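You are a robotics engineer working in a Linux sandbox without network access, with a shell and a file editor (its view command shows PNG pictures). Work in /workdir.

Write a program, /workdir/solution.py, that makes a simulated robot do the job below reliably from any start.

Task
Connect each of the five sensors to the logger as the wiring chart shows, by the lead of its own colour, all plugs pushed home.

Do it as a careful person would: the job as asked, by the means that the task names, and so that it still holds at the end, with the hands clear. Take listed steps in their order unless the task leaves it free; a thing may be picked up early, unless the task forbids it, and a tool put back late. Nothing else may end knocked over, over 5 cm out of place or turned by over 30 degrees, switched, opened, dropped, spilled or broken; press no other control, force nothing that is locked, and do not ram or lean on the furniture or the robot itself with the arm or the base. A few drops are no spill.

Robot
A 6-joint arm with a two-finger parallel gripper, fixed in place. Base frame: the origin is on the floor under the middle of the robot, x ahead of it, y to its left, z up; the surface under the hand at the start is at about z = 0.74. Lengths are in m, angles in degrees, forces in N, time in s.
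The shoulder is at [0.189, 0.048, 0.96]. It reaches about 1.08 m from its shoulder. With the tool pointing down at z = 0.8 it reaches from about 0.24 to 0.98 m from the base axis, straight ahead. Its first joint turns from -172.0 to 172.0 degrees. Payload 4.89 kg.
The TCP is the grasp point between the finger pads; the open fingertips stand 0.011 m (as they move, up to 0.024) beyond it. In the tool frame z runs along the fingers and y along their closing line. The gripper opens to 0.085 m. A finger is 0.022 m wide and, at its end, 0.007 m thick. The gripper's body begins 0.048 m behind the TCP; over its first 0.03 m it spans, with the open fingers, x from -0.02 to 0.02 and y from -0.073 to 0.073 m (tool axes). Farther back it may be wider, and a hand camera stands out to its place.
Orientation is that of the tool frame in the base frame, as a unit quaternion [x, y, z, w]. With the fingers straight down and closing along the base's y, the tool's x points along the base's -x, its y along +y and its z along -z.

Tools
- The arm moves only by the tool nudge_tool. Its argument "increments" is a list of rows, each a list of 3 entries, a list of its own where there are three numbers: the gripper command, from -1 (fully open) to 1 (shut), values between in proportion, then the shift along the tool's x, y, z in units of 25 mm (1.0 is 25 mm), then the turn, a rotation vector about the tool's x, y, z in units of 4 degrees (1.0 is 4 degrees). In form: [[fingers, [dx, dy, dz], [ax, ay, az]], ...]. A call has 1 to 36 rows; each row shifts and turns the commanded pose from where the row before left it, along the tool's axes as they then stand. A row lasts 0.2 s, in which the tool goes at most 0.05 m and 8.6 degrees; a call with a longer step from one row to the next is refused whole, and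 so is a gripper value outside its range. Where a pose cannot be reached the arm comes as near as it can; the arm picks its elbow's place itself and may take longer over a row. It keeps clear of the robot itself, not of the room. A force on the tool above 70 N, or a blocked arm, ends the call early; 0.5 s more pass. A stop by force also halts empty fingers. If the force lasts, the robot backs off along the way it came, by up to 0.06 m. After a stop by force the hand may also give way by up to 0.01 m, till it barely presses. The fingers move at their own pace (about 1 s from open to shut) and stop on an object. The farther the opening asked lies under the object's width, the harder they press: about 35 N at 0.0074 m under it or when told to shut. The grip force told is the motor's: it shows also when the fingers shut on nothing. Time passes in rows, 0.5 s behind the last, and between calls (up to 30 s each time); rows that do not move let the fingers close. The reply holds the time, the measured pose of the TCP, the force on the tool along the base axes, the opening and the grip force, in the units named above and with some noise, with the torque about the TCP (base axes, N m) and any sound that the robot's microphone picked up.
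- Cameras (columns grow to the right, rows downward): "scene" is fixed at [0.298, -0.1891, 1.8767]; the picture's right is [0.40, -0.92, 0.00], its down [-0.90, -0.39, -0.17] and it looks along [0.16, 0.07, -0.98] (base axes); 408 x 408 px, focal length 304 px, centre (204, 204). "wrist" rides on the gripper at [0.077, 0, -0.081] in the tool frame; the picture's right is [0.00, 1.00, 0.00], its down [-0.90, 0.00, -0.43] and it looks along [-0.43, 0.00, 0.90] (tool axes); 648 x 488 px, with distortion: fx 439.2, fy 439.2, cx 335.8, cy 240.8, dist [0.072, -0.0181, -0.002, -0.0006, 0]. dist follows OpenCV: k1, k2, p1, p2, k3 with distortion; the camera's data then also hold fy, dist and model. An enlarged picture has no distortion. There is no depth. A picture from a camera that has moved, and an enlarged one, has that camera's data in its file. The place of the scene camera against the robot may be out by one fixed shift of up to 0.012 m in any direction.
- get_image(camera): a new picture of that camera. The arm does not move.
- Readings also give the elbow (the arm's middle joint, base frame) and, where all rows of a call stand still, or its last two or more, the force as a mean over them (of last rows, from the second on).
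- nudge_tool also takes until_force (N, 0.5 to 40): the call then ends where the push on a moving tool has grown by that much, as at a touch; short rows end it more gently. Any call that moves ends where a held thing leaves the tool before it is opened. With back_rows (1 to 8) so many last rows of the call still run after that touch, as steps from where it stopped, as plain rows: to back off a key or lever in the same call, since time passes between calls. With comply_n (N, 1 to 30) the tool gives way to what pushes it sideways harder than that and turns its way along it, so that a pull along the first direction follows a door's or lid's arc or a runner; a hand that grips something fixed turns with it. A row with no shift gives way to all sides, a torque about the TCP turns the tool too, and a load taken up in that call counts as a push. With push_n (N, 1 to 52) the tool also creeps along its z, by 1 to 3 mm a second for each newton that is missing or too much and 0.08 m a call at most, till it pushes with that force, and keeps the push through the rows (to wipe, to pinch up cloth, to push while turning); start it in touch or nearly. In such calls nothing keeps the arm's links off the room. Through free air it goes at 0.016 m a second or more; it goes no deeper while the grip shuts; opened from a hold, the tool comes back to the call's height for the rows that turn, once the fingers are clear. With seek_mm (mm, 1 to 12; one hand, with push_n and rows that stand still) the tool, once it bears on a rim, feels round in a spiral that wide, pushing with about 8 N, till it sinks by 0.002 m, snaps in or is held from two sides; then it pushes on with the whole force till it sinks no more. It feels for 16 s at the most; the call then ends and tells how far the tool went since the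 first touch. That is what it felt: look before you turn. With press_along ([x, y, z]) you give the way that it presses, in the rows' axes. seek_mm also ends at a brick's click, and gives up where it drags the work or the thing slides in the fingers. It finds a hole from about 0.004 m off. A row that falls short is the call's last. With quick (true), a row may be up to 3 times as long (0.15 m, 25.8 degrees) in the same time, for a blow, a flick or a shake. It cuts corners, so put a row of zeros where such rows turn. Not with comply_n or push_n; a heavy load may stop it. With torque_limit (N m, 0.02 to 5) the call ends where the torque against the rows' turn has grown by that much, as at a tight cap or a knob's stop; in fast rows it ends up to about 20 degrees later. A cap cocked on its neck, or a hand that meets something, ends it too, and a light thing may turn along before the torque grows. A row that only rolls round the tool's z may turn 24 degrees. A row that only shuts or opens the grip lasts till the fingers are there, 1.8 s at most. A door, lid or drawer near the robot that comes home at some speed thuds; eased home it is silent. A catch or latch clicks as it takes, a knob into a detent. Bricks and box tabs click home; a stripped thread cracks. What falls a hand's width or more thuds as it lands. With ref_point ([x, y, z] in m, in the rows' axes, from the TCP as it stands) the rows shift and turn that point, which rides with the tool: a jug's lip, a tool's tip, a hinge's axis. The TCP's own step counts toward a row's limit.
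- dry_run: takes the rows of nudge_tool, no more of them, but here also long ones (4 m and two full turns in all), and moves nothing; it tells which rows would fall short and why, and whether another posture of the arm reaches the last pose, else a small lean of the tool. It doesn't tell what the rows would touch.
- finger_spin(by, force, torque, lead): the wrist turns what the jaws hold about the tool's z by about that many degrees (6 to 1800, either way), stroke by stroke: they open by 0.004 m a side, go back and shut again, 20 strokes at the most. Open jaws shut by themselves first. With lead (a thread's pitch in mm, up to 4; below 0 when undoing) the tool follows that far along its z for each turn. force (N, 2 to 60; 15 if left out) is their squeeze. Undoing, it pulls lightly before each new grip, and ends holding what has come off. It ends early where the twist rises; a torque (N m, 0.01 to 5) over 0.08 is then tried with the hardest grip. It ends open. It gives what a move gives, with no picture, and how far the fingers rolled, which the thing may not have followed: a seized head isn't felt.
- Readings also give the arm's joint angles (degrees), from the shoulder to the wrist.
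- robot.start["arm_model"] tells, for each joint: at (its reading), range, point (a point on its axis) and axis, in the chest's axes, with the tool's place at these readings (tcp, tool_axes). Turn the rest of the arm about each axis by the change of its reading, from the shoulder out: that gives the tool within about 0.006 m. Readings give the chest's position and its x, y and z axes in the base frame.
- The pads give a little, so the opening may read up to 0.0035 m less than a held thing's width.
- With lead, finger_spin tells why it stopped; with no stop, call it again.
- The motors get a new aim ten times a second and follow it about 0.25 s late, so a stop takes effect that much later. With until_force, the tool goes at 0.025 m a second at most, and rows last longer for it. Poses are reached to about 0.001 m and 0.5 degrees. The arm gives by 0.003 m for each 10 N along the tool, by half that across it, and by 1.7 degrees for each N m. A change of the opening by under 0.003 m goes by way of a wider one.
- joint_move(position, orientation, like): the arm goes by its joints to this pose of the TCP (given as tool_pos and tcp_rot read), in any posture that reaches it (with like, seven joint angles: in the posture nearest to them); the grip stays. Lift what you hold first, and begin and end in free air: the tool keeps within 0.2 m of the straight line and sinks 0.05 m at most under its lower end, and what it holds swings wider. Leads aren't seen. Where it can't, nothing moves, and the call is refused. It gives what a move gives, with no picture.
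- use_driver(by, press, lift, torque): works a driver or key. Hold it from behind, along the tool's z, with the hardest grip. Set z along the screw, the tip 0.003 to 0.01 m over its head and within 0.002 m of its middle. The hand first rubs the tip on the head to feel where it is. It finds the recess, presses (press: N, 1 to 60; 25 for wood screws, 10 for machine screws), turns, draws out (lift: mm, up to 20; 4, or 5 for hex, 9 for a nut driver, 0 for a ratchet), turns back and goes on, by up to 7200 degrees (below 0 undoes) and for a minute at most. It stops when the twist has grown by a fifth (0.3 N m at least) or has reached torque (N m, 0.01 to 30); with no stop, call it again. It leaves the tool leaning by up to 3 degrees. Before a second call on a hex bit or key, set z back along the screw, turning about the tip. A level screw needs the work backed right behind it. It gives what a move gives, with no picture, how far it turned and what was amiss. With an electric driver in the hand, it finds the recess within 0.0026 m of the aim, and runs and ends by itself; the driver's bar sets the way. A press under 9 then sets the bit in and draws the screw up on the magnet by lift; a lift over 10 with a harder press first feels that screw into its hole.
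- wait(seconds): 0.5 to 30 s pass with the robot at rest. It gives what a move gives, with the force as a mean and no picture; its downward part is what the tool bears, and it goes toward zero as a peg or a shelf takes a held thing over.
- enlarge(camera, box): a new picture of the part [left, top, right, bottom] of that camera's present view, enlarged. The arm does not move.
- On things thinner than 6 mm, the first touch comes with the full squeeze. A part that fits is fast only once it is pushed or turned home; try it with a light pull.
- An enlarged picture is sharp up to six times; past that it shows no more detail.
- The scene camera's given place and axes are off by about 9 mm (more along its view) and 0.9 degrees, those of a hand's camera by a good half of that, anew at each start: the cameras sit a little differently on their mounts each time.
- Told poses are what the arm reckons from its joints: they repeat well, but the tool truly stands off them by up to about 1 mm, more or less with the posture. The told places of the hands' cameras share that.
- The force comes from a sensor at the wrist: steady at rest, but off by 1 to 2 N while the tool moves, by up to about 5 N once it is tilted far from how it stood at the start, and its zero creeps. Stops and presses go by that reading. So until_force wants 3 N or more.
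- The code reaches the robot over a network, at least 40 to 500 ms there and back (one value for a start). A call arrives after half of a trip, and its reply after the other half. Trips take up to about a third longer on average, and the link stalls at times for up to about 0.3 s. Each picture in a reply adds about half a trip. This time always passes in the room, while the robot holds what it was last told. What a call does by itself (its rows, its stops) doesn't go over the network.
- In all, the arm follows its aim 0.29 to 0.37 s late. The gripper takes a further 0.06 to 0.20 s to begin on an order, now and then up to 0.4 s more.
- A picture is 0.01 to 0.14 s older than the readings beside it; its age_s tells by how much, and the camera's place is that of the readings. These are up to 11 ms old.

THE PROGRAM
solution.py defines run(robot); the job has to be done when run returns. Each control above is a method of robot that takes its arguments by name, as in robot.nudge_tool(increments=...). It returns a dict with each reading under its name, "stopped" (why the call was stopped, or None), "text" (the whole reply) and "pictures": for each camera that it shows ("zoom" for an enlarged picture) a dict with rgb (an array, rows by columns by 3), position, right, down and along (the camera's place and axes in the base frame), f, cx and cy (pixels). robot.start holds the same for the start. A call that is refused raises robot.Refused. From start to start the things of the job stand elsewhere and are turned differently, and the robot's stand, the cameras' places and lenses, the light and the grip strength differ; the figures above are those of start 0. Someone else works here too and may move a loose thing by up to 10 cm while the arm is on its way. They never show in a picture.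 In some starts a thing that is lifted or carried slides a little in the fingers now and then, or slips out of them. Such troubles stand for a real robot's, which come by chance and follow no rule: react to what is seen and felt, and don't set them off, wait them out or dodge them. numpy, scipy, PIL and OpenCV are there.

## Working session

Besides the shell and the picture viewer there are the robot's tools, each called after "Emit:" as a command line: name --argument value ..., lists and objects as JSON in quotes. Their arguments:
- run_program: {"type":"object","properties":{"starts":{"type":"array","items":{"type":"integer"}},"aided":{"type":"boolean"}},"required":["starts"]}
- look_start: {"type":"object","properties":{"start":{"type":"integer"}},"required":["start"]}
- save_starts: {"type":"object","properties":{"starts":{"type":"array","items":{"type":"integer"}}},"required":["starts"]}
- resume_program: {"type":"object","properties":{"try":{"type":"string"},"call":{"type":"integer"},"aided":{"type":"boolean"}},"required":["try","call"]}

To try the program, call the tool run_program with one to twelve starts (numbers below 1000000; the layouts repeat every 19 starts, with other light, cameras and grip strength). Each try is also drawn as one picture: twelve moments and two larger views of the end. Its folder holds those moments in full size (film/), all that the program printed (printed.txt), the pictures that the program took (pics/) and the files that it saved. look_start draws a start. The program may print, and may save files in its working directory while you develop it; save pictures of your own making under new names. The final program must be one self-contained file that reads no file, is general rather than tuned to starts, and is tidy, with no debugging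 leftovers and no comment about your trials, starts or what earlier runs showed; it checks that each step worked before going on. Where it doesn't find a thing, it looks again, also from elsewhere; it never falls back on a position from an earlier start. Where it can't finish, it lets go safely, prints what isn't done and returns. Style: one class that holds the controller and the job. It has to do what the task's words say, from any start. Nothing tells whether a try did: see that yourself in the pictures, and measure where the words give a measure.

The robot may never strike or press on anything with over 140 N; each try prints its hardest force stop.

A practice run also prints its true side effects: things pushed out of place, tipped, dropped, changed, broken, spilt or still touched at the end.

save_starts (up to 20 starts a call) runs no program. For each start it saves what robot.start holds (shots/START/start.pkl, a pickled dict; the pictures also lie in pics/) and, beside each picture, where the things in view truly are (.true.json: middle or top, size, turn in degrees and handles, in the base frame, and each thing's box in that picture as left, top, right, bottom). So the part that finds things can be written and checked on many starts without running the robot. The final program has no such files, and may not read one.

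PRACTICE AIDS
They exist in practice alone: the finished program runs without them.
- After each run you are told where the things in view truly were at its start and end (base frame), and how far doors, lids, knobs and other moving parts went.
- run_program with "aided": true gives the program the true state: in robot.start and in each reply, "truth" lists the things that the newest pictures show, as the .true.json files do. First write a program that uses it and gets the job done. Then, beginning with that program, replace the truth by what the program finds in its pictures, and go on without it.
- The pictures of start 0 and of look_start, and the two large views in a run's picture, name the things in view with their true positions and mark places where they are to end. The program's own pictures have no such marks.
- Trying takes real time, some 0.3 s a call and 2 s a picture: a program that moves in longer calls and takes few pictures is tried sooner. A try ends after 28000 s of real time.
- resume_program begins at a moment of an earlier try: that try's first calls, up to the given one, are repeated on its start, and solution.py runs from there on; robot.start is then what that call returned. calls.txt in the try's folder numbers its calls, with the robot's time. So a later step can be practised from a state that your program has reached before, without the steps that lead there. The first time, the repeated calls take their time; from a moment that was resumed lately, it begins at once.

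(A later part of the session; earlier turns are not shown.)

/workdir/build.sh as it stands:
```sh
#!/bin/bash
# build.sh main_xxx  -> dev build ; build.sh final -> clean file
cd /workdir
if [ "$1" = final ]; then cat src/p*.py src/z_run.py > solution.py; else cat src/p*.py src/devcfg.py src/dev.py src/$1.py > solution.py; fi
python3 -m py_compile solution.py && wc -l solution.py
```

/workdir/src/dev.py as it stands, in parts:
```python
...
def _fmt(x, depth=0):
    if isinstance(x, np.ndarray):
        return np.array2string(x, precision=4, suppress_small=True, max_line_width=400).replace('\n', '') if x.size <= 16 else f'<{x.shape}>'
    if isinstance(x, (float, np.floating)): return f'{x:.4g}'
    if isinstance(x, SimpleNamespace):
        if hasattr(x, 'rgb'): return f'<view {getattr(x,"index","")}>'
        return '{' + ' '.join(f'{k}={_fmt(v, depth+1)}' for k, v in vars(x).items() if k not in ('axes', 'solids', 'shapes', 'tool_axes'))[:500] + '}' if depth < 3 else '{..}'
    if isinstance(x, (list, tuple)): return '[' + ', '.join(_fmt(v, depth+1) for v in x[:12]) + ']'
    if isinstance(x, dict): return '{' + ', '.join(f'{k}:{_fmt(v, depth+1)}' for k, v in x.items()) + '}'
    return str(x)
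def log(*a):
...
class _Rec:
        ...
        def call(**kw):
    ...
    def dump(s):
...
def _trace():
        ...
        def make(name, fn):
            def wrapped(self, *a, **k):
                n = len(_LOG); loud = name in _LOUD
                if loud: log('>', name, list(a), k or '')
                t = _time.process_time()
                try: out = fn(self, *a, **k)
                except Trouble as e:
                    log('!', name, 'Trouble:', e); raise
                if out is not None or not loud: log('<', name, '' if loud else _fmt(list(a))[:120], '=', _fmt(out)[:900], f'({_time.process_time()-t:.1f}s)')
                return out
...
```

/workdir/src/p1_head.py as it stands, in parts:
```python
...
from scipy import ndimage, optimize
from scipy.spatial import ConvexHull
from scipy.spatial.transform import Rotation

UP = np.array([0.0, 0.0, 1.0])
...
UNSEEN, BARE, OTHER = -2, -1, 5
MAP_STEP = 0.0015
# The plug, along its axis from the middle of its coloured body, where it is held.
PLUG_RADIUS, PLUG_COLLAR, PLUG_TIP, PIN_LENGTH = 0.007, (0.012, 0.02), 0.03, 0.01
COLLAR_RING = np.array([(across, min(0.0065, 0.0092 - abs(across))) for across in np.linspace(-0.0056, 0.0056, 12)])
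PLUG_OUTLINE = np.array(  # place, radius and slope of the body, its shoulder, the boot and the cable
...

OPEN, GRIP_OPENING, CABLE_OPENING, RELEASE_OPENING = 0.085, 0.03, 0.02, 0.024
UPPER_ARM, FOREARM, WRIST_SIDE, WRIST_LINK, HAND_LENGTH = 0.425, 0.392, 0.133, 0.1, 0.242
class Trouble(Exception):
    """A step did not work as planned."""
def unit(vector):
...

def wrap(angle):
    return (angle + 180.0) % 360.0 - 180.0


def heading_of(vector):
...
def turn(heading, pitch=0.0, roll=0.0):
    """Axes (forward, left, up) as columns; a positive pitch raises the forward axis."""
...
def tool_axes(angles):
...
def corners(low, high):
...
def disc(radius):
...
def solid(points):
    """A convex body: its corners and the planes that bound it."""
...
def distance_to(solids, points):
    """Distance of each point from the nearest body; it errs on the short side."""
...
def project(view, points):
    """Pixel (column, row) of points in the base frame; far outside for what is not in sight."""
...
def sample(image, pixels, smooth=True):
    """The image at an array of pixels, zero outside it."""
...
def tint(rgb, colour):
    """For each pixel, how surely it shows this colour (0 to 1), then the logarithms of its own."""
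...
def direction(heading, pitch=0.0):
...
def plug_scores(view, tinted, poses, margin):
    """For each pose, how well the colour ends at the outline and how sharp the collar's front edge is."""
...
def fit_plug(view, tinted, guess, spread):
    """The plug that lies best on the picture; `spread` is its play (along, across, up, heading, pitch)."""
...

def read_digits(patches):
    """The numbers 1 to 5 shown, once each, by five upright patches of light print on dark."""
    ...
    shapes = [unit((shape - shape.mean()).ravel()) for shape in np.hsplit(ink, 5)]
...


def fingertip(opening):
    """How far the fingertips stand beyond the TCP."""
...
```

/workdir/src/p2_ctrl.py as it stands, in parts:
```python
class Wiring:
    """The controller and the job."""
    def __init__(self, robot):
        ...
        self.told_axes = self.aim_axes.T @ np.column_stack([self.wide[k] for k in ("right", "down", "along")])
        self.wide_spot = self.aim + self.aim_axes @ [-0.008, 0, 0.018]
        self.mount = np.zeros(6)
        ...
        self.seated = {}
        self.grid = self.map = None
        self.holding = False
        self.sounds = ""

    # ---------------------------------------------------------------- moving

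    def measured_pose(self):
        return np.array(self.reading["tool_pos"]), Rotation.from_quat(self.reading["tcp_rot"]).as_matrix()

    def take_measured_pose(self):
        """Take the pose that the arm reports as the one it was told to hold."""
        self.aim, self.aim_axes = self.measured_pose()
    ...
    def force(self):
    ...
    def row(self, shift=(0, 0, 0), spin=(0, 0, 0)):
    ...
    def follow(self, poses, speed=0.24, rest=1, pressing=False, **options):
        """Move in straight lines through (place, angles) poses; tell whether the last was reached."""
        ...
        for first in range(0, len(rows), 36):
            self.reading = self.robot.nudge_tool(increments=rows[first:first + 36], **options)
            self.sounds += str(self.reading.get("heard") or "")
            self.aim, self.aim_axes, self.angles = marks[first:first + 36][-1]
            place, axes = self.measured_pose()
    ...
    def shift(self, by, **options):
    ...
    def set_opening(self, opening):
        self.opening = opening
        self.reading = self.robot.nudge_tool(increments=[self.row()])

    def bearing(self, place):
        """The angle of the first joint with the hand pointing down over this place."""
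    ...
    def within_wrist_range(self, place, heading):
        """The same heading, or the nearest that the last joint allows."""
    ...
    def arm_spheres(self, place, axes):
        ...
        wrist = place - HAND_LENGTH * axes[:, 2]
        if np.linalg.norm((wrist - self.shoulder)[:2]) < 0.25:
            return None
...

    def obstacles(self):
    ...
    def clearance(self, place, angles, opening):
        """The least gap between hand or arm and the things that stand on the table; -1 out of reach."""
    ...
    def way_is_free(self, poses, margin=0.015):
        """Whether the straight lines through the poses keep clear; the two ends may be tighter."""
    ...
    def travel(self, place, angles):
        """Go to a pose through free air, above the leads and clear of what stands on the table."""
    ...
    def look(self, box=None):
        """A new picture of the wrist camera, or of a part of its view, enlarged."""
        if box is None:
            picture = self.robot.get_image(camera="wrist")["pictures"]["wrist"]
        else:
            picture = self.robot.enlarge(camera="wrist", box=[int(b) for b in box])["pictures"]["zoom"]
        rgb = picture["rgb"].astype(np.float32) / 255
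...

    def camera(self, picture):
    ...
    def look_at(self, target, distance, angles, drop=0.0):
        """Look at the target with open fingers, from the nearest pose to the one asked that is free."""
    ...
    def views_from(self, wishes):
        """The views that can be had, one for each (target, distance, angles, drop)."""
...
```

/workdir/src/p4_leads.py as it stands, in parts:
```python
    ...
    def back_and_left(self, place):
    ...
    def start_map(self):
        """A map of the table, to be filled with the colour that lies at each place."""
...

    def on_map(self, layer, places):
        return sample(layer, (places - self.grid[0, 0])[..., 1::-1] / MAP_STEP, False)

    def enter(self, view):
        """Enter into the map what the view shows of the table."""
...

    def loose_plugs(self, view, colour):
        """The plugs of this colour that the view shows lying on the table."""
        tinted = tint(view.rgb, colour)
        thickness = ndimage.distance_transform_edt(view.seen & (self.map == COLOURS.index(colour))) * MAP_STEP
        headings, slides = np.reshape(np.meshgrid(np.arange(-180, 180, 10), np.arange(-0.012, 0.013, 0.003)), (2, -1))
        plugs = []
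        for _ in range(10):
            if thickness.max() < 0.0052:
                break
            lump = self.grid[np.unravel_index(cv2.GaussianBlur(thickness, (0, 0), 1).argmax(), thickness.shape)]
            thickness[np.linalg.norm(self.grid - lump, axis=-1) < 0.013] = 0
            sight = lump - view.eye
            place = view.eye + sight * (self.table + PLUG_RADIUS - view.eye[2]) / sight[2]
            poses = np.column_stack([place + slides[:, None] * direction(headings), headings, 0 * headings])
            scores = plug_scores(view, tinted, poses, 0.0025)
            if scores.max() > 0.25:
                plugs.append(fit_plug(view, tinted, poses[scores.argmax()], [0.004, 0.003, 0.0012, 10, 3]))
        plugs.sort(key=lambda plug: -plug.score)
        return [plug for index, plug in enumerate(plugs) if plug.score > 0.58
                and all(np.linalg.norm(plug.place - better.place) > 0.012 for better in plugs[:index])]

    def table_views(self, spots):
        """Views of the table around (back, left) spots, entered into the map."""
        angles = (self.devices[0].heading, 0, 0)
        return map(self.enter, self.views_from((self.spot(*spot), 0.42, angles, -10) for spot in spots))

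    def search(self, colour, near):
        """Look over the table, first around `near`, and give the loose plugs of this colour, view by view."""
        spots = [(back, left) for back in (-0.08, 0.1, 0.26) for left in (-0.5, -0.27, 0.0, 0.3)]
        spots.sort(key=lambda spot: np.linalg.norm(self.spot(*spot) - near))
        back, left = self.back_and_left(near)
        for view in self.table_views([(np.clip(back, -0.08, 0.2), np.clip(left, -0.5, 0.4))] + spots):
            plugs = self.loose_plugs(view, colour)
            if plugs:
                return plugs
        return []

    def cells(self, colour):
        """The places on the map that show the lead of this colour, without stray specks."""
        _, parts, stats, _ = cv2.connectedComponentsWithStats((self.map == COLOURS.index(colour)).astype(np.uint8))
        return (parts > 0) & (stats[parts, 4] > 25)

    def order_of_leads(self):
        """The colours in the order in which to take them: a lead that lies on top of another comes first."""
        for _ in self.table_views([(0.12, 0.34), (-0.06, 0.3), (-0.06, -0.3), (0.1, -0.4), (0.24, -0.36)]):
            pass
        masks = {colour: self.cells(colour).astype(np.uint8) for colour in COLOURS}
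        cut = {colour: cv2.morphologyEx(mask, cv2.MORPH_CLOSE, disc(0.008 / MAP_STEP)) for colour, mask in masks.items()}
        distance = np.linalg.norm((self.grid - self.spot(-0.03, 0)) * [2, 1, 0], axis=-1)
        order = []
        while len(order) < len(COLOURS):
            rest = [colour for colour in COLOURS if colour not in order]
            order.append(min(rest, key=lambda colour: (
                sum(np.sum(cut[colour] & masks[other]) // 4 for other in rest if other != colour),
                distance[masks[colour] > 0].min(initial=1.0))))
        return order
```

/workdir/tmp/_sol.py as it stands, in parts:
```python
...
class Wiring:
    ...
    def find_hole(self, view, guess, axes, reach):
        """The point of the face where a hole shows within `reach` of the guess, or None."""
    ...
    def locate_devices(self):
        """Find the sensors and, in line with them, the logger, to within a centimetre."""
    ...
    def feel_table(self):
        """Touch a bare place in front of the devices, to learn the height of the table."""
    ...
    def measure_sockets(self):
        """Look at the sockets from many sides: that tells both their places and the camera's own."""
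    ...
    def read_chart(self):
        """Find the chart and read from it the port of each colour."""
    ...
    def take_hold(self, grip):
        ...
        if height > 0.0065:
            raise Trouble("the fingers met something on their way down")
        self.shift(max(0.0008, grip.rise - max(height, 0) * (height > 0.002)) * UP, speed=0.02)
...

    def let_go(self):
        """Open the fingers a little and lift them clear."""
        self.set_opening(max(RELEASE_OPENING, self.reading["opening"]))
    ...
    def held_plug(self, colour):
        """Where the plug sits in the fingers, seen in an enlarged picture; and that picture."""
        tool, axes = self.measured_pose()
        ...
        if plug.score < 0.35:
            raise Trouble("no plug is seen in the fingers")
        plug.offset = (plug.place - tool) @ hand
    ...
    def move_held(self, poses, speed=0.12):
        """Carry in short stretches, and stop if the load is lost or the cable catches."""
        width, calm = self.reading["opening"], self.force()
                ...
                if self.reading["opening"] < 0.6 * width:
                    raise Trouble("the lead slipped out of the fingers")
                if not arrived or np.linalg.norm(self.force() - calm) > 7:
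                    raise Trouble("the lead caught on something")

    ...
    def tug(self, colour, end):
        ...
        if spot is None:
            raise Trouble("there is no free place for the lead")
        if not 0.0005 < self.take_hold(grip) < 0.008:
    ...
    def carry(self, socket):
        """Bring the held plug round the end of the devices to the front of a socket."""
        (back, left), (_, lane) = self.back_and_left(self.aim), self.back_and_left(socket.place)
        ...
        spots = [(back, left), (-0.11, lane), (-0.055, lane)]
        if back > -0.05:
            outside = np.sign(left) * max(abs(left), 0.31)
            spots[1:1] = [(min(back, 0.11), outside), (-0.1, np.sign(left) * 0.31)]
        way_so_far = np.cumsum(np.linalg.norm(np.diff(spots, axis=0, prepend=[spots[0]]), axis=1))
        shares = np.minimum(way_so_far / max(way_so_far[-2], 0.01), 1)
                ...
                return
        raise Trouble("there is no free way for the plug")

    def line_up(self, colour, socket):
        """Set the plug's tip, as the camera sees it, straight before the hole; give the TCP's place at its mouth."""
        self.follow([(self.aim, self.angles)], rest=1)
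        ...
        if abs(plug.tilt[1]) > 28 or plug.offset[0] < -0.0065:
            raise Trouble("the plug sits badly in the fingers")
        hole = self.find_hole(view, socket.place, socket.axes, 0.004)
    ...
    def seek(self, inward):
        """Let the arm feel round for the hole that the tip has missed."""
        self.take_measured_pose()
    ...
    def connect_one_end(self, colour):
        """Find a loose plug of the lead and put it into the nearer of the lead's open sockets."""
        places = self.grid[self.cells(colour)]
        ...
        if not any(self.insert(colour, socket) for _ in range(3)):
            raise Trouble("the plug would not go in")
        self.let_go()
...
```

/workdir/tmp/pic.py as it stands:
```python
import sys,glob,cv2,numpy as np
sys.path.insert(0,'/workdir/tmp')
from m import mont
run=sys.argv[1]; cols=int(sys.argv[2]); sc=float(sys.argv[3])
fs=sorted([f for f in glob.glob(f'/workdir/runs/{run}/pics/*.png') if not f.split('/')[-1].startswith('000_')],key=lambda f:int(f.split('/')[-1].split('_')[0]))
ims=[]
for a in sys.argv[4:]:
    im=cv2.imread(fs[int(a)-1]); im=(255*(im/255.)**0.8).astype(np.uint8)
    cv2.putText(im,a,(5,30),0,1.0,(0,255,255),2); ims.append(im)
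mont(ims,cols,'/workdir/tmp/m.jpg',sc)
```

View /workdir/tmp/m.jpg

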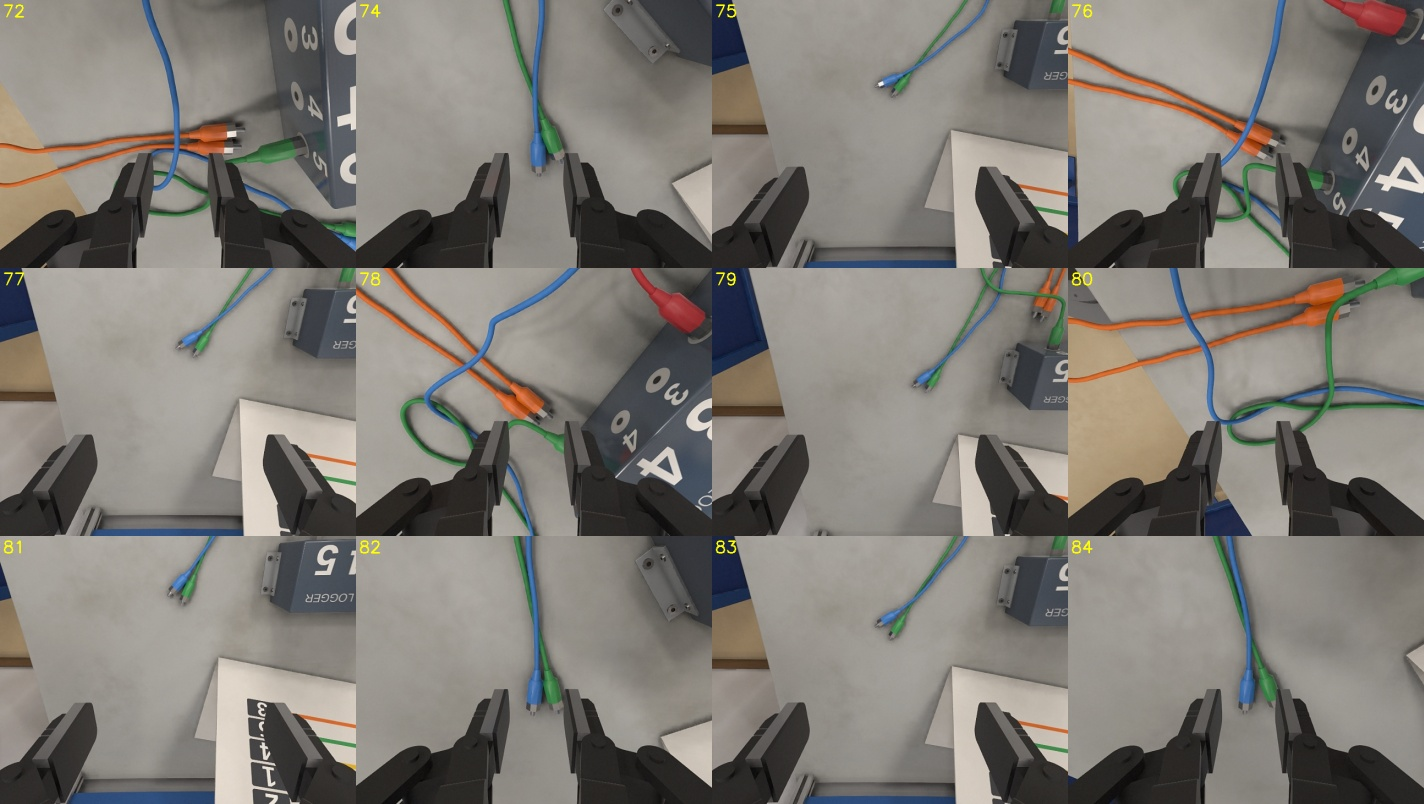

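```bash
cd /workdir
cp -r src tmp/src_v1
python3 - <<'E'
import re
p=open('src/p1_head.py').read()
p=p.replace("from scipy.spatial import ConvexHull\n","from scipy.spatial import ConvexHull, cKDTree\n")
p=p.replace("""PLUG_RADIUS, PLUG_COLLAR, PLUG_TIP, PIN_LENGTH = 0.007, (0.012, 0.02), 0.03, 0.01
""","""PLUG_RADIUS, PIN_RADIUS, CABLE_RADIUS = 0.007, 0.0024, 0.0021
PLUG_COLLAR, PLUG_TIP, PIN_LENGTH = (0.012, 0.02), 0.03, 0.01
PLUG_PROFILE = ((-0.022, -0.012, -0.009, 0.02, 0.0201), (0.003, 0.0045, PLUG_RADIUS, PLUG_RADIUS, PIN_RADIUS))
""")
p=p.replace("OPEN, GRIP_OPENING, CABLE_OPENING, RELEASE_OPENING = 0.085, 0.03, 0.02, 0.024","OPEN, GRIP_OPENING, RELEASE_OPENING = 0.085, 0.03, 0.024\nFINGER_THICKNESS, PLUG_DEPTH = 0.007, 0.018")
p=p.replace('''def wrap(angle):''','''def length(vector):
    """The length of vectors as seen from above."""
    return np.linalg.norm(vector[..., :2], axis=-1)


def wrap(angle):''')
p=p.replace('''def read_digits(patches):''','''def plug_footprint(plug):
    """Points on the rim and on the axis of a plug, as seen from above."""
    along = np.linspace(PLUG_PROFILE[0][0], PLUG_TIP, 53)
    lines = [np.column_stack([along, side * np.interp(along, *PLUG_PROFILE), 0 * along]) for side in (-1, 0, 1)]
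    return plug.place + np.vstack(lines) @ turn(plug.heading).T


def room_beside(place, heading, points, blind=0.0):
    """The free way to the left and right of a place, over the fingers' width; `blind` hides points near the axis."""
    along, across, _ = ((points - place) @ turn(heading)).T
    across = across[(np.abs(along) < 0.0125) & (np.abs(across) >= blind)]
    return np.array([across[across >= 0].min(initial=1.0), -across[across < 0].max(initial=-1.0)])


def without_specks(mask, least):
    _, parts, stats, _ = cv2.connectedComponentsWithStats(mask.astype(np.uint8))
    return (parts > 0) & (stats[parts, cv2.CC_STAT_AREA] >= least)


def read_digits(patches):''')
open('src/p1_head.py','w').write(p)

p=open('src/p2_ctrl.py').read()
p=p.replace('''        self.grid = self.map = None
        self.holding = False
        self.sounds = ""
''','''        self.grid = self.map = None
        self.plugs = []
        self.lumps = self.cables = self.cable_colours = None
        self.expected = {}
        self.phantoms = []
        self.tried = []
        self.tugs = dict.fromkeys(COLOURS, 0)
        self.snags = dict.fromkeys(COLOURS, 0)
        self.hold = None
        self.sounds = ""
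''')
p=p.replace('''    def measured_pose(self):''','''    def call(self, control, **arguments):
        """Use one of the robot's controls, and note what was heard meanwhile."""
        try:
            reply = control(**arguments)
        except self.robot.Refused as refusal:
            raise Trouble(f"the robot refused: {refusal}") from refusal
        self.sounds += str(reply.get("heard") or "")
        return reply

    def nudge(self, rows, **options):
        self.reading = self.call(self.robot.nudge_tool, increments=rows, **options)

    def measured_pose(self):''',1)
p=p.replace('''            self.reading = self.robot.nudge_tool(increments=rows[first:first + 36], **options)
            self.sounds += str(self.reading.get("heard") or "")
''','''            self.nudge(rows[first:first + 36], **options)
''')
p=p.replace("        self.reading = self.robot.nudge_tool(increments=[self.row()])\n","        self.nudge([self.row()])\n")
p=p.replace('self.robot.get_image(camera="wrist")','self.call(self.robot.get_image, camera="wrist")')
p=p.replace('self.robot.enlarge(camera="wrist", box=[int(b) for b in box])','self.call(self.robot.enlarge, camera="wrist", box=[int(b) for b in box])')
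p=p.replace("self.aim_axes @ [-0.008, 0, 0.018]","self.aim_axes @ [-0.008, 0, PLUG_DEPTH]")
p=p.replace("if np.linalg.norm((wrist - self.shoulder)[:2]) < 0.25:","if length(wrist - self.shoulder) < 0.25:")
open('src/p2_ctrl.py','w').write(p)

p=open('src/p4_leads.py').read()
p=p.replace('''    def on_map(self, layer, places):
        return sample(layer, (places - self.grid[0, 0])[..., 1::-1] / MAP_STEP, False)

''','')
a=p.index("    def loose_plugs"); b=p.index("    def order_of_leads")
p=p[:a]+'''    def loose_plugs(self, view, colour):
        """The plugs of this colour that the view shows lying on the table."""
        tinted = tint(view.rgb, colour)
        thickness = ndimage.distance_transform_edt(view.seen & (self.map == COLOURS.index(colour))) * MAP_STEP
        headings, slides = np.reshape(np.meshgrid(np.arange(-180, 180, 10), np.arange(-0.012, 0.013, 0.003)), (2, -1))
        fits = []
        for _ in range(10):
            if thickness.max() < 0.0052:
                break
            lump = self.grid[np.unravel_index(cv2.GaussianBlur(thickness, (0, 0), 1).argmax(), thickness.shape)]
            thickness[length(self.grid - lump) < 0.013] = 0
            sight = lump - view.eye
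            place = view.eye + sight * (self.table + PLUG_RADIUS - view.eye[2]) / sight[2]
            poses = np.column_stack([place + slides[:, None] * direction(headings), headings, 0 * headings])
            scores = plug_scores(view, tinted, poses, 0.0025)
            if scores.max() > 0.25:
                fits.append(fit_plug(view, tinted, poses[scores.argmax()], [0.004, 0.003, 0.0012, 10, 3]))
        plugs = []
        for fit in sorted(fits, key=lambda fit: -fit.score):
            doubted = any(length(fit.place - phantom) < 0.02 for phantom in self.phantoms)
            if fit.score > (0.8 if doubted else 0.58) and all(length(fit.place - plug.place) > 0.012 for plug in plugs):
                plugs.append(SimpleNamespace(colour=colour, **vars(fit)))
        return plugs

    def survey(self, view):
        """Sort what the map holds into the loose plugs that the view shows, other lumps, and cable."""
        self.plugs = [plug for colour in COLOURS if self.open_ends(colour) for plug in self.loose_plugs(view, colour)]
        rest = np.zeros(self.map.shape, bool)
        for index, colour in enumerate(COLOURS):
            mask = (self.map == index).astype(np.uint8)
            for plug in self.plugs_of(colour):
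                ends = plug.place + [[-0.014], [0.01]] * direction(plug.heading)
                ends += (ends - view.eye) * (ends[0, 2] - self.grid[0, 0, 2]) / (view.eye[2] - ends[0, 2])
                first, last = np.rint((ends - self.grid[0, 0])[:, 1::-1] / MAP_STEP).astype(int).tolist()
                cv2.line(mask, first, last, 0, round(0.018 / MAP_STEP))
            rest |= without_specks(ndimage.binary_opening(mask, np.ones((2, 2))), 10)
        lumps = cv2.morphologyEx(rest.astype(np.uint8), cv2.MORPH_OPEN, disc(0.0056 / MAP_STEP))
        self.lumps = self.grid[(lumps > 0) | (self.map == OTHER)]
        self.cables, self.cable_colours = self.grid[rest], self.map[rest]

    def plugs_of(self, colour):
        return [plug for plug in self.plugs if plug.colour == colour]

    def cable_of(self, colour):
        return self.cables[self.cable_colours == COLOURS.index(colour)]

    def table_views(self, spots):
        """Views of the table around (back, left) spots, entered into the map."""
        angles = (self.devices[0].heading, 0, 0)
        return map(self.enter, self.views_from((self.spot(*spot), 0.42, angles, -10) for spot in spots))

    def search(self, colour):
        """Look over the table, first where the lead is expected, until a loose plug of it shows."""
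        near = self.expected[colour]
        spots = [(back, left) for back in (-0.08, 0.1, 0.26) for left in (-0.5, -0.27, 0.0, 0.3)]
        spots.sort(key=lambda spot: length(self.spot(*spot) - near))
        back, left = self.back_and_left(near)
        for view in self.table_views([(np.clip(back, -0.08, 0.2), np.clip(left, -0.5, 0.4))] + spots):
            self.survey(view)
            if self.plugs_of(colour):
                break
        return self.plugs_of(colour)

    def look_over(self, place, heading):
        """Survey a place on the table from close by, along the heading if that can be had."""
        ends = place + np.array([[-0.028], [0.02]]) * direction(heading)
        for swing, (ahead, height, pitch) in itertools.product((0, 30, -30, 70, -70, 180), (
                (0.01, 0.12, 0), (0.055, 0.13, 0), (-0.04, 0.12, 0), (0.09, 0.15, -8), (-0.05, 0.13, 14),
                (0.01, 0.2, 0), (-0.09, 0.14, 22))):
            hover = np.r_[place[:2], self.table + height] + ahead * direction(heading + swing)
            angles = np.array([self.within_wrist_range(hover, heading + swing), pitch, 0])
            sight = np.linspace(hover + tool_axes(angles) @ self.told_eye, ends, 30)
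            in_sight = distance_to(self.obstacles(), sight).min() > 0.003
            if in_sight and self.clearance(hover, angles, GRIP_OPENING) > 0.015:
                self.opening = GRIP_OPENING
                self.travel(hover, angles)
                self.survey(self.enter(self.look()))
                return True
        return False

    def look_closely(self, plug):
        """The same plug as seen from close by, or as it was if there is no place to look from."""
        for _ in range(3):
            if not self.look_over(plug.place, plug.heading):
                break
            if not self.plugs_of(plug.colour):
                self.phantoms.append(plug.place)
                raise Trouble("the plug is not where it was seen")
            before, plug = plug, min(self.plugs_of(plug.colour), key=lambda other: length(other.place - plug.place))
            if length(plug.place - before.place) < 0.015 and abs(wrap(plug.heading - before.heading)) < 20:
                break
        return plug

'''+p[b:]
a=p.index("    def order_of_leads")
p=p[:a]+'''    def order_of_leads(self):
        """The colours in the order in which to take them: a lead that lies on top of another comes first."""
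        list(self.table_views([(0.12, 0.34), (-0.06, 0.3), (-0.06, -0.3), (0.1, -0.4), (0.24, -0.36)]))
        masks, closed = {}, {}
        for index, colour in enumerate(COLOURS):
            masks[colour] = mask = without_specks(self.map == index, 26)
            closed[colour] = cv2.morphologyEx(mask.astype(np.uint8), cv2.MORPH_CLOSE, disc(0.008 / MAP_STEP))
            self.expected[colour] = np.median(self.grid[mask], 0) if mask.any() else self.spot(0, 0)
        distance = length((self.grid - self.spot(-0.03, 0)) * [2, 1, 0])
        order = []
        while len(order) < len(COLOURS):
            rest = [colour for colour in COLOURS if colour not in order]
            order.append(min(rest, key=lambda colour: (
                sum(np.sum(closed[colour][masks[other]]) // 4 for other in rest if other != colour),
                distance[masks[colour]].min(initial=1.0))))
        return order
'''
open('src/p4_leads.py','w').write(p)
E
cat > src/p5_hands.py <<'E'

    # ---------------------------------------------------------------- taking hold

    def plan_hold(self, colour, spot, heading, radius, stances, plug=None):
        """How the fingers can close on a part of a plug, or on cable, in the first (yaw, pitch) that is free."""
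        hard = np.vstack([self.lumps] + [plug_footprint(other) for other in self.plugs if other is not plug])
        own = self.cable_colours == COLOURS.index(colour)
        to_cable = room_beside(spot, heading, self.cables, 0.0045 * own)
        over_cable = plug is not None and to_cable.min() < radius + 0.0115
        room = np.minimum(room_beside(spot, heading, hard), 1.0 if over_cable else to_cable) - radius
        if room.min() < FINGER_THICKNESS + 0.0015 or to_cable.min() < 0.0045:
            return None
        gaps = np.minimum((room - FINGER_THICKNESS) / 2, 0.008)
        opening = 2 * radius + gaps.sum()
        middle = np.r_[spot[:2], self.table] + (gaps[0] - gaps[1]) / 2 * direction(heading + 90)
        cost = 0.008 / gaps.min() + 1.5 * over_cable + 3 * sum(length(spot - before) < 0.008 for before in self.tried)
        for rank, (yaw, pitch) in enumerate(stances):
            angles = np.array([self.within_wrist_range(spot, yaw), pitch, 0])
            place = middle + 0.003 * np.sin(np.radians(pitch)) * UP
            place += turn(*angles) @ [0.008 * (pitch > 0), 0, fingertip(opening)]
            if all(self.clearance(place + rise * UP, angles, opening) > 0.005 for rise in (0, 0.03, 0.06)):
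                return SimpleNamespace(colour=colour, plug=plug, spot=spot, end=plug.place if plug else spot,
                                       radius=radius, place=place, angles=angles, opening=opening,
                                       rise=0.0045 if over_cable else 0.001, cost=cost + 0.4 * rank)
        return None

    def plug_holds(self, plug, slides, stances):
        """The possible holds on a plug, at these places along it."""
        for slide in slides:
            spot = plug.place + slide * direction(plug.heading)
            radius = PLUG_RADIUS if slide < PLUG_TIP else PIN_RADIUS
            hold = self.plan_hold(plug.colour, spot, plug.heading, radius, stances, plug)
            if hold:
                hold.cost += min(100 * abs(slide), 1) + 3 * (1 - plug.score)
                yield hold

    def plan_grip(self, plug):
        """The best hold by which a plug can be put into a socket, or None."""
        holds = self.plug_holds(plug, (0, -0.002, 0.003, -0.004), [(plug.heading, 0)])
        return min((hold for hold in holds if hold.cost < 6.5), key=lambda hold: hold.cost, default=None)

    def take_hold(self, hold):
        """Feel the way down to the table and shut the fingers just above it."""
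        self.opening = hold.opening
        above = hold.place + 0.05 * UP
        if self.way_is_free([(above, hold.angles)], 0.01):
            self.follow([(above, hold.angles)], speed=0.15, rest=2)
        else:
            self.travel(above, hold.angles)
        self.tried.append(hold.spot)
        if self.follow([(hold.place + 0.006 * UP, hold.angles)], speed=0.025, until_force=4):
            self.follow([(hold.place - 0.004 * UP, hold.angles)], speed=0.008, rest=0, until_force=4)
        height = self.aim[2] - hold.place[2]
        if height > 0.0065:
            raise Trouble("the fingers met something on their way down")
        self.shift(max(0.0008, hold.rise - height * (height > 0.002)) * UP, speed=0.02)
        self.close_on(hold)
        self.map[self.map == COLOURS.index(hold.colour)] = UNSEEN

    def close_on(self, hold):
        self.set_opening(0.0)
        if not max(0.0005, 2 * hold.radius - 0.0035) < self.reading["opening"] < 2 * hold.radius + 0.002:
            raise Trouble("the fingers did not shut on the lead alone")
        self.hold = hold

    def let_go(self):
        """Open the fingers a little and lift them clear."""
        width = self.reading["opening"]
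        if self.opening < width:
            self.set_opening(max(width + 0.01, 0.012) if width < 0.02 else width + 0.004)
        self.hold = None
        self.shift(max(0.12 + self.table - self.aim[2], 0.01) * UP, speed=0.15)

    def held_plug(self):
        """Where the plug sits in the fingers, seen in an enlarged picture; and that picture."""
        tool, axes = self.measured_pose()
        hand = axes * [-1, 1, -1]
        middle = project(self.camera(self.wide), self.wide_spot)
        view = self.look(np.r_[middle - [165, 124], middle + [165, 124]])
        tinted = tint(view.rgb, self.hold.colour)
        guesses = np.array([np.r_[tool + hand @ [along, 0, -PLUG_DEPTH], self.angles[:2]]
                            for along in np.linspace(-0.012, 0.012, 25)])
        guess = guesses[plug_scores(view, tinted, guesses, 0.0015).argmax()]
        fits = [fit_plug(view, tinted, guess + [0, 0, 0, 0, pitch], [0.003, 0.001, 0.003, 2, 6])
                for pitch in (-14, 0, 14)]
        plug = max(fits, key=lambda fit: fit.fine - 0.001 * abs(fit.pitch - self.angles[1]))
        if plug.score < 0.35:
            raise Trouble("no plug is seen in the fingers")
        plug.offset = (plug.place - tool) @ hand
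        plug.tilt = np.array([wrap(plug.heading - self.angles[0]), plug.pitch - self.angles[1], 0])
        return plug, view

    def move_held(self, poses, speed=0.12):
        """Carry in short stretches, and stop if the load is lost or the cable catches."""
        width, calm = self.reading["opening"], self.force()
        for place, angles in poses:
            count = int(np.linalg.norm(place - self.aim) / 0.08) + 1
            for stop in np.linspace(np.r_[self.aim, self.angles], np.r_[place, angles], count + 1)[1:]:
                before = self.aim, self.angles
                arrived = self.follow([(stop[:3], stop[3:])], speed=speed, rest=0)
                self.expected[self.hold.colour] = self.aim
                if self.reading["opening"] < 0.6 * width:
                    self.hold = None
                    raise Trouble("the lead slipped out of the fingers")
                if not arrived or np.linalg.norm(self.force() - calm) > 6:
                    self.snags[self.hold.colour] += 1
                    self.follow([before], speed=speed)
                    raise Trouble("the lead caught on something")

    # ---------------------------------------------------------------- drawing a plug into the open

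    def anchors(self, colour):
        return [self.sockets[name].place for name in (colour, self.ports[colour]) if name in self.seated]

    def cable_holds(self, colour, end):
        """The possible holds on a lead's cable, nearest to `end` first; the hand leans where it has to."""
        cable, spots = self.cable_of(colour), []
        for centre in cable[np.argsort(length(cable - end))]:
            if any(length(centre - spot) < 0.008 for spot in spots):
                continue
            spots.append(centre)
            piece = cable[length(cable - centre) < 0.013]
            spot = piece.mean(0)
            _, sizes, ways = np.linalg.svd(piece - spot, full_matrices=False)
            if len(piece) < 20 or sizes[0] < 0.006 * np.sqrt(len(piece)) or sizes[1] > 0.0021 * np.sqrt(len(piece)):
                continue
            if any(length(spot - anchor) < 0.14 for anchor in self.anchors(colour)):
                continue
            outward = heading_of(spot - self.shoulder)
            along = outward + (heading_of(ways[0]) - outward + 90) % 180 - 90
            leaning = along + np.clip(outward - along, -35, 35)
            stances = ((along, 0), (along + 180, 0), (leaning, 14), (leaning, 28))
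            hold = self.plan_hold(colour, spot, along, CABLE_RADIUS, stances)
            if hold:
                hold.end, hold.cost = end, hold.cost + 1 + 25 * length(spot - end)
                yield hold

    def best_hold(self, colour, end, near=None):
        """The best hold by which to move the lead's end, or else a plug that lies in its way."""
        holds = list(self.cable_holds(colour, end))
        for plug in self.plugs:
            other = length(plug.place - end) > 0.008
            in_the_way = length(plug.place - end) < 0.045 and self.clearance(
                end + PLUG_DEPTH * UP, (self.within_wrist_range(end, plug.heading), 0, 0), GRIP_OPENING) > 0.005
            if in_the_way or not other:
                stances = sorted(((plug.heading + flip, 0) for flip in (0, 180)),
                                 key=lambda stance: abs(wrap(stance[0] - self.bearing(end))))
                for hold in self.plug_holds(plug, (0, -0.008, 0.008, 0.015, 0.021, 0.026, 0.0325), stances):
                    hold.cost += other
                    holds.append(hold)
        holds = [hold for hold in holds if near is None or length(hold.spot - near) < 0.05]
        if not holds:
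            raise Trouble("the lead cannot be got at")
        return min(holds, key=lambda hold: hold.cost)

    def loosen(self, colour, end):
        """Draw into the open an end of a lead that cannot be taken where it lies."""
        hold = self.best_hold(colour, end)
        self.look_over(hold.spot, hold.angles[0])
        self.tugs[colour] += 1
        try:
            hold = self.best_hold(colour, end, hold.spot)
        except Trouble:
            self.tried.append(hold.spot)
            raise
        self.take_hold(hold)
        self.put_down(min(0.03 + 0.015 * self.tugs[colour], 0.11))
        if hold.colour != colour:
            self.expected[colour] = end

    def moves_into_the_open(self, least):
        """Level moves of the fingers, best first, each with the place to which it should bring the lead's end."""
        hold, bodies = self.hold, self.obstacles()
        spot = hold.spot + (self.aim - hold.place) * [1, 1, 0]
        end, tail = hold.end + spot - hold.spot, length(hold.end - hold.spot)
        moves = (np.arange(least, 0.3, 0.02)[:, None, None] * direction(np.arange(0, 360, 15))).reshape(-1, 3)
        goals, ends = spot + moves, end + moves
        if tail > 0.07:
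            ends = goals + unit(end - goals) * np.minimum(length(end - goals), tail)[:, None]
        others = np.vstack([self.spot(0, 0), self.lumps, self.cables[self.cable_colours != COLOURS.index(hold.colour)]]
                           + [plug_footprint(plug) for plug in self.plugs if length(plug.place - hold.end) > 0.008])
        room = cKDTree(others[:, :2]).query(ends[:, :2])[0]
        scrape = distance_to(bodies, np.linspace(end, ends, 24) + 0.005 * UP)
        (back, left), goal_back = self.back_and_left(ends), self.back_and_left(goals)[0]
        excess = [length(ends - self.shoulder) - 0.86, 0.075 - distance_to(bodies, ends + 0.035 * UP), -0.12 - back,
                  np.abs(left) - 0.48, -0.19 - goal_back, least - length(ends - end)]
        if not self.anchors(hold.colour):
            foremost = self.back_and_left(self.cable_of(hold.colour))[0].min(initial=1.0)
            excess.append(min(0, -0.24 - foremost) - moves @ self.devices[0].axes[:, 0])
        cost = length(moves) - 4 * np.minimum(room, 0.045) + 4 * np.maximum(excess, 0).sum(0)
        cost += 0.5 * (scrape.min(0) < np.minimum(0.012, scrape[0] - 0.002)) + 0.15 * (back > 0) * (np.abs(left) < 0.3)
        for anchor in self.anchors(hold.colour):
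            cost += 10 * (length(goals - anchor) > max(length(spot - anchor), 0.36 * (tail < 0.07)))
        return [(moves[index], ends[index]) for index in np.argsort(cost)[:120] if cost[index] < 5]

    def put_down(self, least=0.0):
        """Lay down what the fingers hold, at least this far off, so that the lead's end lies in the open."""
        level = self.hold.place[2] + self.hold.rise
        for (move, end), rise in itertools.product(self.moves_into_the_open(least), (0.02, 0.06, 0.11)):
            high, goal = np.r_[self.aim[:2], max(self.aim[2], level + rise)], np.r_[(self.aim + move)[:2], level]
            way = [(high, self.angles), (high + move, self.angles), (goal + 0.015 * UP, self.angles)]
            if self.clearance(goal, self.angles, RELEASE_OPENING) > 0.01 and self.way_is_free(way, 0.01):
                self.move_held(way, speed=0.08)
                self.shift(-0.014 * UP, speed=0.025, until_force=4)
                self.expected[self.hold.colour] = end
                self.let_go()
                return
        raise Trouble("there is no free place for the lead")

    # ---------------------------------------------------------------- plugging in

    def facing(self, socket):
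        return np.array([self.within_wrist_range(socket.place, socket.heading), 0, 0])

    def carry(self, socket):
        """Bring the held plug round the end of the devices to the front of a socket."""
        (back, left), (_, lane) = self.back_and_left(self.aim), self.back_and_left(socket.place)
        facing = self.facing(socket)
        spots = [(back, left), (-0.095, lane), (-0.055, lane)]
        if back > -0.05:
            outside = np.sign(left) * max(abs(left), 0.31)
            spots[1:1] = [(min(back, 0.11), outside), (-0.09, np.sign(left) * 0.31)][back < 0 and abs(left) < 0.31:]
            if back < 0 and abs(left) < 0.31:
                spots[1] = (-0.09, left)
        way_so_far = np.cumsum(length(np.diff(spots, axis=0, prepend=[spots[0]])))
        shares = np.minimum(way_so_far / max(way_so_far[-2], 0.01), 1)
        heights = np.roll((0.1, 0.14, 0.2, 0.26), -2 * (self.snags[self.hold.colour] % 2))
        for height, early in itertools.product(heights, (0, 1)):
            way = [(self.spot(*spot, height), self.angles + max(share, early * (share > 0)) * (facing - self.angles))
                   for spot, share in zip(spots, shares)]
            way[-1] = (self.spot(*spots[-1], 0.1), facing)
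            if self.way_is_free(way, 0.022):
                self.move_held(way + [(socket.place + socket.axes @ [-0.046, 0, PLUG_DEPTH], facing)])
                return
        raise Trouble("there is no free way for the plug")

    def line_up(self, socket):
        """Set the plug's tip, as the camera sees it, straight before the hole; give the TCP's place at its mouth."""
        self.follow([(self.aim, self.angles)], rest=1)
        plug, view = self.held_plug()
        if abs(plug.tilt[1]) > 28 or plug.offset[0] < -0.0065:
            raise Trouble("the plug sits badly in the fingers")
        hole = self.find_hole(view, socket.place, socket.axes, 0.004)
        angles = self.facing(socket) - plug.tilt * (np.abs(plug.tilt) > [2, 4, 0])
        tip = plug.offset + PLUG_TIP * direction(*plug.tilt[:2])
        mouth = (socket.place if hole is None else hole) - turn(*angles) @ tip
        start = mouth - 0.008 * socket.axes[:, 0]
        if self.clearance(start + 0.018 * socket.axes[:, 0], angles, self.reading["opening"]) < -0.003:
            raise Trouble("the plug sits badly in the fingers")
        self.follow([(start, angles)], speed=0.04, rest=2)
        return mouth

    def insert(self, socket):
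        """Push the held plug in until it snaps, and try it with a light pull."""
        inward = socket.axes[:, 0]
        mouth = self.line_up(socket)
        calm, mark = self.force(), len(self.sounds)

        def go(goal):
            self.shift((goal - (self.aim - mouth) @ inward) * inward, speed=0.02, rest=2, pressing=True)
            return (self.measured_pose()[0] - mouth) @ inward, (calm - self.force()) @ inward

        def heard(sound):
            return sound in self.sounds[mark:]

        depth, push = go(0.005)
        if push > 9 and not heard("snap"):
            self.seek(inward)
        depth, push = go(PIN_LENGTH + 0.005)
        while push < (12 if heard("snap") else 24) and depth < PIN_LENGTH + 0.008:
            depth, push = go((self.aim - mouth) @ inward + 0.002)
        holds = False
        for pull in (0.0018, 0.0025, 0.0032, 0.0039):
            if heard("snap") and not heard("pop") and not holds:
                holds = go(depth - pull)[1] < -2.5
        if holds:
            go(depth + 0.001)
        home = holds and not heard("pop")
        if not home:
            go(-0.016)
        self.sounds = self.sounds[:mark]
        return home

    def seek(self, inward):
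        """Let the arm feel round for the hole that the tip has missed."""
        self.take_measured_pose()
        self.nudge([self.row()] * 2, push_n=16, seek_mm=5, press_along=(inward @ self.aim_axes).tolist())
        self.take_measured_pose()
        self.aim = self.aim + 0.00033 * np.linalg.norm(self.force()) * inward

    def plug_in(self, name):
        """Put the plug that is held before a socket into it, and let go."""
        socket = self.sockets[name]
        if not any(self.insert(socket) for _ in range(3)):
            raise Trouble("the plug would not go in")
        self.let_go()
        self.seated[name] = solid(socket.place + corners((-0.046, -0.008, -0.008), (0, 0.008, 0.008)) @ socket.axes.T)

    def plug_in_again(self, colour, name, gap):
        """Take a plug that stands out of its socket by `gap`, draw it out and put it in anew."""
        socket = self.sockets[name]
        place, angles = socket.place + socket.axes @ [-PLUG_COLLAR[1] - gap, 0, PLUG_DEPTH], self.facing(socket)
        self.opening = RELEASE_OPENING
        self.travel(place + 0.06 * UP, angles)
        if not self.follow([(place, angles)], speed=0.025, until_force=4):
            raise Trouble("the fingers met something on their way down")
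        spot = np.r_[place[:2], self.table]
        self.close_on(SimpleNamespace(colour=colour, spot=spot, end=spot, radius=PLUG_RADIUS, rise=0.001,
                                      place=spot + fingertip(GRIP_OPENING) * UP))
        mark = len(self.sounds)
        self.shift((gap - 0.026) * socket.axes[:, 0], speed=0.02, pressing=True)
        self.sounds = self.sounds[:mark]
        self.plug_in(name)
E
cat > src/p6_job.py <<'E'

    # ---------------------------------------------------------------- the job

    def open_ends(self, colour):
        return [name for name in (colour, self.ports[colour]) if name not in self.seated]

    def hidden_end(self, colour):
        """The place at which the cable of a lead with no plug in sight most likely goes on."""
        cable = self.cable_of(colour)
        if not len(cable):
            raise Trouble("the lead was not found")
        return cable[length(cable - (self.anchors(colour) or [cable.mean(0)])[0]).argmax()]

    def connect_one_end(self, colour):
        """Find a loose plug of the lead and put it into the nearer of the lead's open sockets."""
        plugs = self.search(colour)
        if not plugs:
            self.loosen(colour, self.hidden_end(colour))
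            return
        grips = [self.plan_grip(plug) for plug in plugs]
        ranks = [(grip.cost if grip else 10) + 3 * length(plug.place - self.shoulder)
                 for plug, grip in zip(plugs, grips)]
        plug = self.look_closely(plugs[np.argmin(ranks)])
        self.expected[colour] = plug.place
        others = [other for other in self.plugs_of(colour) if other is not plug and self.plan_grip(other)]
        if others and not self.plan_grip(plug):
            plug = self.look_closely(others[0])
        grip = self.plan_grip(plug)
        if grip is None:
            self.loosen(colour, plug.place)
            return
        self.take_hold(grip)
        self.move_held([(self.aim + 0.04 * UP, self.angles)], speed=0.08)
        self.held_plug()
        name = min(self.open_ends(colour), key=lambda name: length(self.sockets[name].place - plug.place))
        socket = self.sockets[name]
        self.carry(socket)
        self.plug_in(name)
        self.expected[colour] = (plug.place + socket.place - 0.1 * socket.axes[:, 0]) / 2

    def gap_at(self, view, colour, name):
        """How far the plug stands out of a socket; None if the view shows no plug of that colour there."""
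        socket, tinted = self.sockets[name], tint(view.rgb, colour)
        view.open = view.clear
        home = socket.place - PLUG_COLLAR[1] * socket.axes[:, 0]
        guesses = np.array([np.r_[home - gap * socket.axes[:, 0], socket.heading, 0]
                            for gap in np.linspace(0, PIN_LENGTH, 11)])
        guess = guesses[plug_scores(view, tinted, guesses, 0.0015).argmax()]
        plug = fit_plug(view, tinted, guess, [0.002, 0.001, 0.0002, 2, 3])
        return (home - plug.place) @ socket.axes[:, 0] if plug.score > 0.5 else None

    def inspect(self):
        """Look at every plug that was put in, and put right any that is not home; tell whether all were."""
        popped, self.sounds = "pop" in self.sounds, ""
        gaps = {}
        for device, names in zip(self.devices, (COLOURS, [self.ports[colour] for colour in COLOURS])):
            ends = [(colour, name) for colour, name in zip(COLOURS, names) if name in self.seated]
            for yaw in (0, 25, -25):
                ends = [end for end in ends if gaps.get(end) is None or gaps[end] > LOOSE_GAP]
                if ends:
                    middle = np.mean([self.sockets[name].place for _, name in ends], 0) - 0.02 * device.axes[:, 0]
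                    view = self.look_at(middle, 0.22, (device.heading + yaw, 0, 0), -6)
                    for end in ends:
                        seen = [gap for gap in (gaps.get(end), self.gap_at(view, *end)) if gap is not None]
                        gaps[end] = min(seen, default=None)
        faults = [end for end, gap in gaps.items() if gap is None or gap > LOOSE_GAP]
        if popped and gaps and not faults:
            faults = [max(gaps, key=gaps.get)]
        for colour, name in faults:
            del self.seated[name]
            self.expected[colour] = self.sockets[name].place - 0.1 * self.sockets[name].axes[:, 0]
            if gaps[colour, name] is not None:
                self.attempt(self.plug_in_again, colour, name, max(gaps[colour, name], 0))
        return not faults

    def attempt(self, step, *arguments):
        """Take a step; after trouble, lay down what is held and get the hand clear."""
        try:
            return step(*arguments)
        except Trouble as trouble:
            print(f"{step.__name__.replace('_', ' ')}: {trouble}")
        try:
            if self.hold:
                self.put_down()
                return None
        except Trouble:
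            if self.hold:
                self.shift(min(self.hold.place[2] + 0.003 - self.aim[2], 0) * UP, speed=0.025, until_force=4)
        self.let_go()
        return None

    def learn_the_bench(self):
        self.locate_devices()
        self.feel_table()
        self.measure_sockets()
        self.ports = self.read_chart()
        self.start_map()
        return self.order_of_leads()

    def work(self):
        """Do the job; tell what is left undone."""
        order = self.attempt(self.learn_the_bench) or self.attempt(self.learn_the_bench)
        if not order:
            return ["no lead is connected"]
        checked = False
        for _ in range(5):
            for colour in order:
                for _ in range(7):
                    if self.open_ends(colour):
                        self.attempt(self.connect_one_end, colour)
                    if "pop" in self.sounds:
                        self.attempt(self.inspect)
            checked = self.attempt(self.inspect) or self.attempt(self.inspect)
            if checked and len(self.seated) == len(self.sockets):
                break
        self.shift(0.05 * UP)
        undone = [f"the {colour} lead is not in " + ("its sensor" if name == colour else f"port {name}")
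                  for colour in COLOURS for name in self.open_ends(colour)]
        return undone + ["the last check of the plugs did not pass"] * (not checked)
E
cat > src/z_run.py <<'E'


def run(robot):
    undone = Wiring(robot).work()
    print("Not done: " + "; ".join(undone) if undone else "All five leads are connected.")
E
python3 - <<'E'
p=open('/workdir/src/p5_hands.py').read()
old=p[p.index("        if back > -0.05:\n"):p.index("        way_so_far")]
p=p.replace(old,'''        if back > 0 or back > -0.05 and abs(left) > 0.31:
            spots[1:1] = [(min(back, 0.11), np.sign(left) * max(abs(left), 0.31)), (-0.09, np.sign(left) * 0.31)]
        elif back > -0.08:
            spots[1:1] = [(-0.09, left)]
''')
open('/workdir/src/p5_hands.py','w').write(p)
p=open('/workdir/src/p1_head.py').read()
p=p.replace("PLUG_COLLAR, PLUG_TIP, PIN_LENGTH = (0.012, 0.02), 0.03, 0.01","PLUG_COLLAR, PLUG_TIP, PIN_LENGTH, LOOSE_GAP = (0.012, 0.02), 0.03, 0.01, 0.002")
open('/workdir/src/p1_head.py','w').write(p)
E
cat > src/devcfg.py <<'E'

_MORE_QUIET = 'call nudge spot back_and_left enter open_ends stand_chart read_rows find_sensors port_numbers table_views look_over move_held plan_hold plugs_of cable_of anchors facing survey loose_plugs moves_into_the_open close_on attempt plan_grip start_map let_go work learn_the_bench plug_in'.split()
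_LOUD = ('locate_devices', 'measure_sockets', 'read_chart', 'connect_one_end', 'take_hold', 'loosen', 'put_down', 'carry', 'insert', 'seek', 'inspect', 'plug_in_again')
E
cat > src/main_all.py <<'E'


def dev_main(robot):
    job = Wiring(robot)
    order = Wiring.order_of_leads
    def saved(self):
        out = order(self)
        _pk.dump(({k: v for k, v in vars(self).items() if k not in ('robot', 'reading', 'wide', 'grid', 'map')}, []), open('state.pkl', 'wb'))
        return out
    Wiring.order_of_leads = saved
    import builtins
    globals()['print'] = lambda *a: log('PRINT', *a)
    undone = job.work()
    builtins.print(undone, 'troubles', sum(l.startswith('PRINT') for l in _LOG), 'tugs', sum(job.tugs.values()))
E
python3 - <<'E'
p=open('/workdir/src/dev.py').read()
p=p.replace("if k not in ('axes', 'solids', 'shapes', 'tool_axes')","if k not in ('axes', 'solids', 'shapes', 'tool_axes', 'plug', 'fine')")
p=p.replace("                except Trouble as e:\n                    log('!', name, 'Trouble:', e); raise","                except Trouble as e:\n                    raise")
open('/workdir/src/dev.py','w').write(p)
E
./build.sh main_all; cat tmp/replay.py
```

```text
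1446 solution.py
import pickle,glob,cv2,numpy as np,re
class Refused(Exception): pass
class End(Exception): pass
def load(run):
    calls=pickle.load(open(run+'/rec.pkl','rb'))
    files=sorted(glob.glob(run+'/pics/*.png'),key=lambda f:(int(re.search(r'(\d+)_\w+.png',f).group(1)),f))
    k=0
    for name,kw,rep in calls:
        for cam in sorted(rep['pictures']):
            assert files[k].endswith(cam+'.png'),(files[k],cam)
            rep['pictures'][cam]['file']=files[k]; k+=1
    return calls
def fill(rep):
    rep=dict(rep); rep['pictures']={c:dict(p,rgb=cv2.imread(p['file'])[...,::-1].copy()) for c,p in rep['pictures'].items()}; return rep
class Replay:
    """gives back the recorded replies in order; moves are matched loosely"""
    Refused=Refused
    def __init__(s,run):
        s.calls=load(run); s.start=fill(s.calls[0][2]); s.k=0; s.pics=0
    def __getattr__(s,name):
        def call(**kw):
            s.k+=1
            if s.k>=len(s.calls): raise End('end of record')
            if s.calls[s.k][0]!=name: raise End(f'call {s.k}: {name} but recorded {s.calls[s.k][0]}')
            s.pics+=name in('get_image','enlarge')
            return fill(s.calls[s.k][2])
        return call
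def module(parts,extra=''):
    import types
    m=types.ModuleType('sol'); src=''.join(open(f).read() for f in parts)+extra
    open('/workdir/tmp/_sol.py','w').write(src)
    exec(compile(src,'/workdir/tmp/_sol.py','exec'),m.__dict__); return m
```

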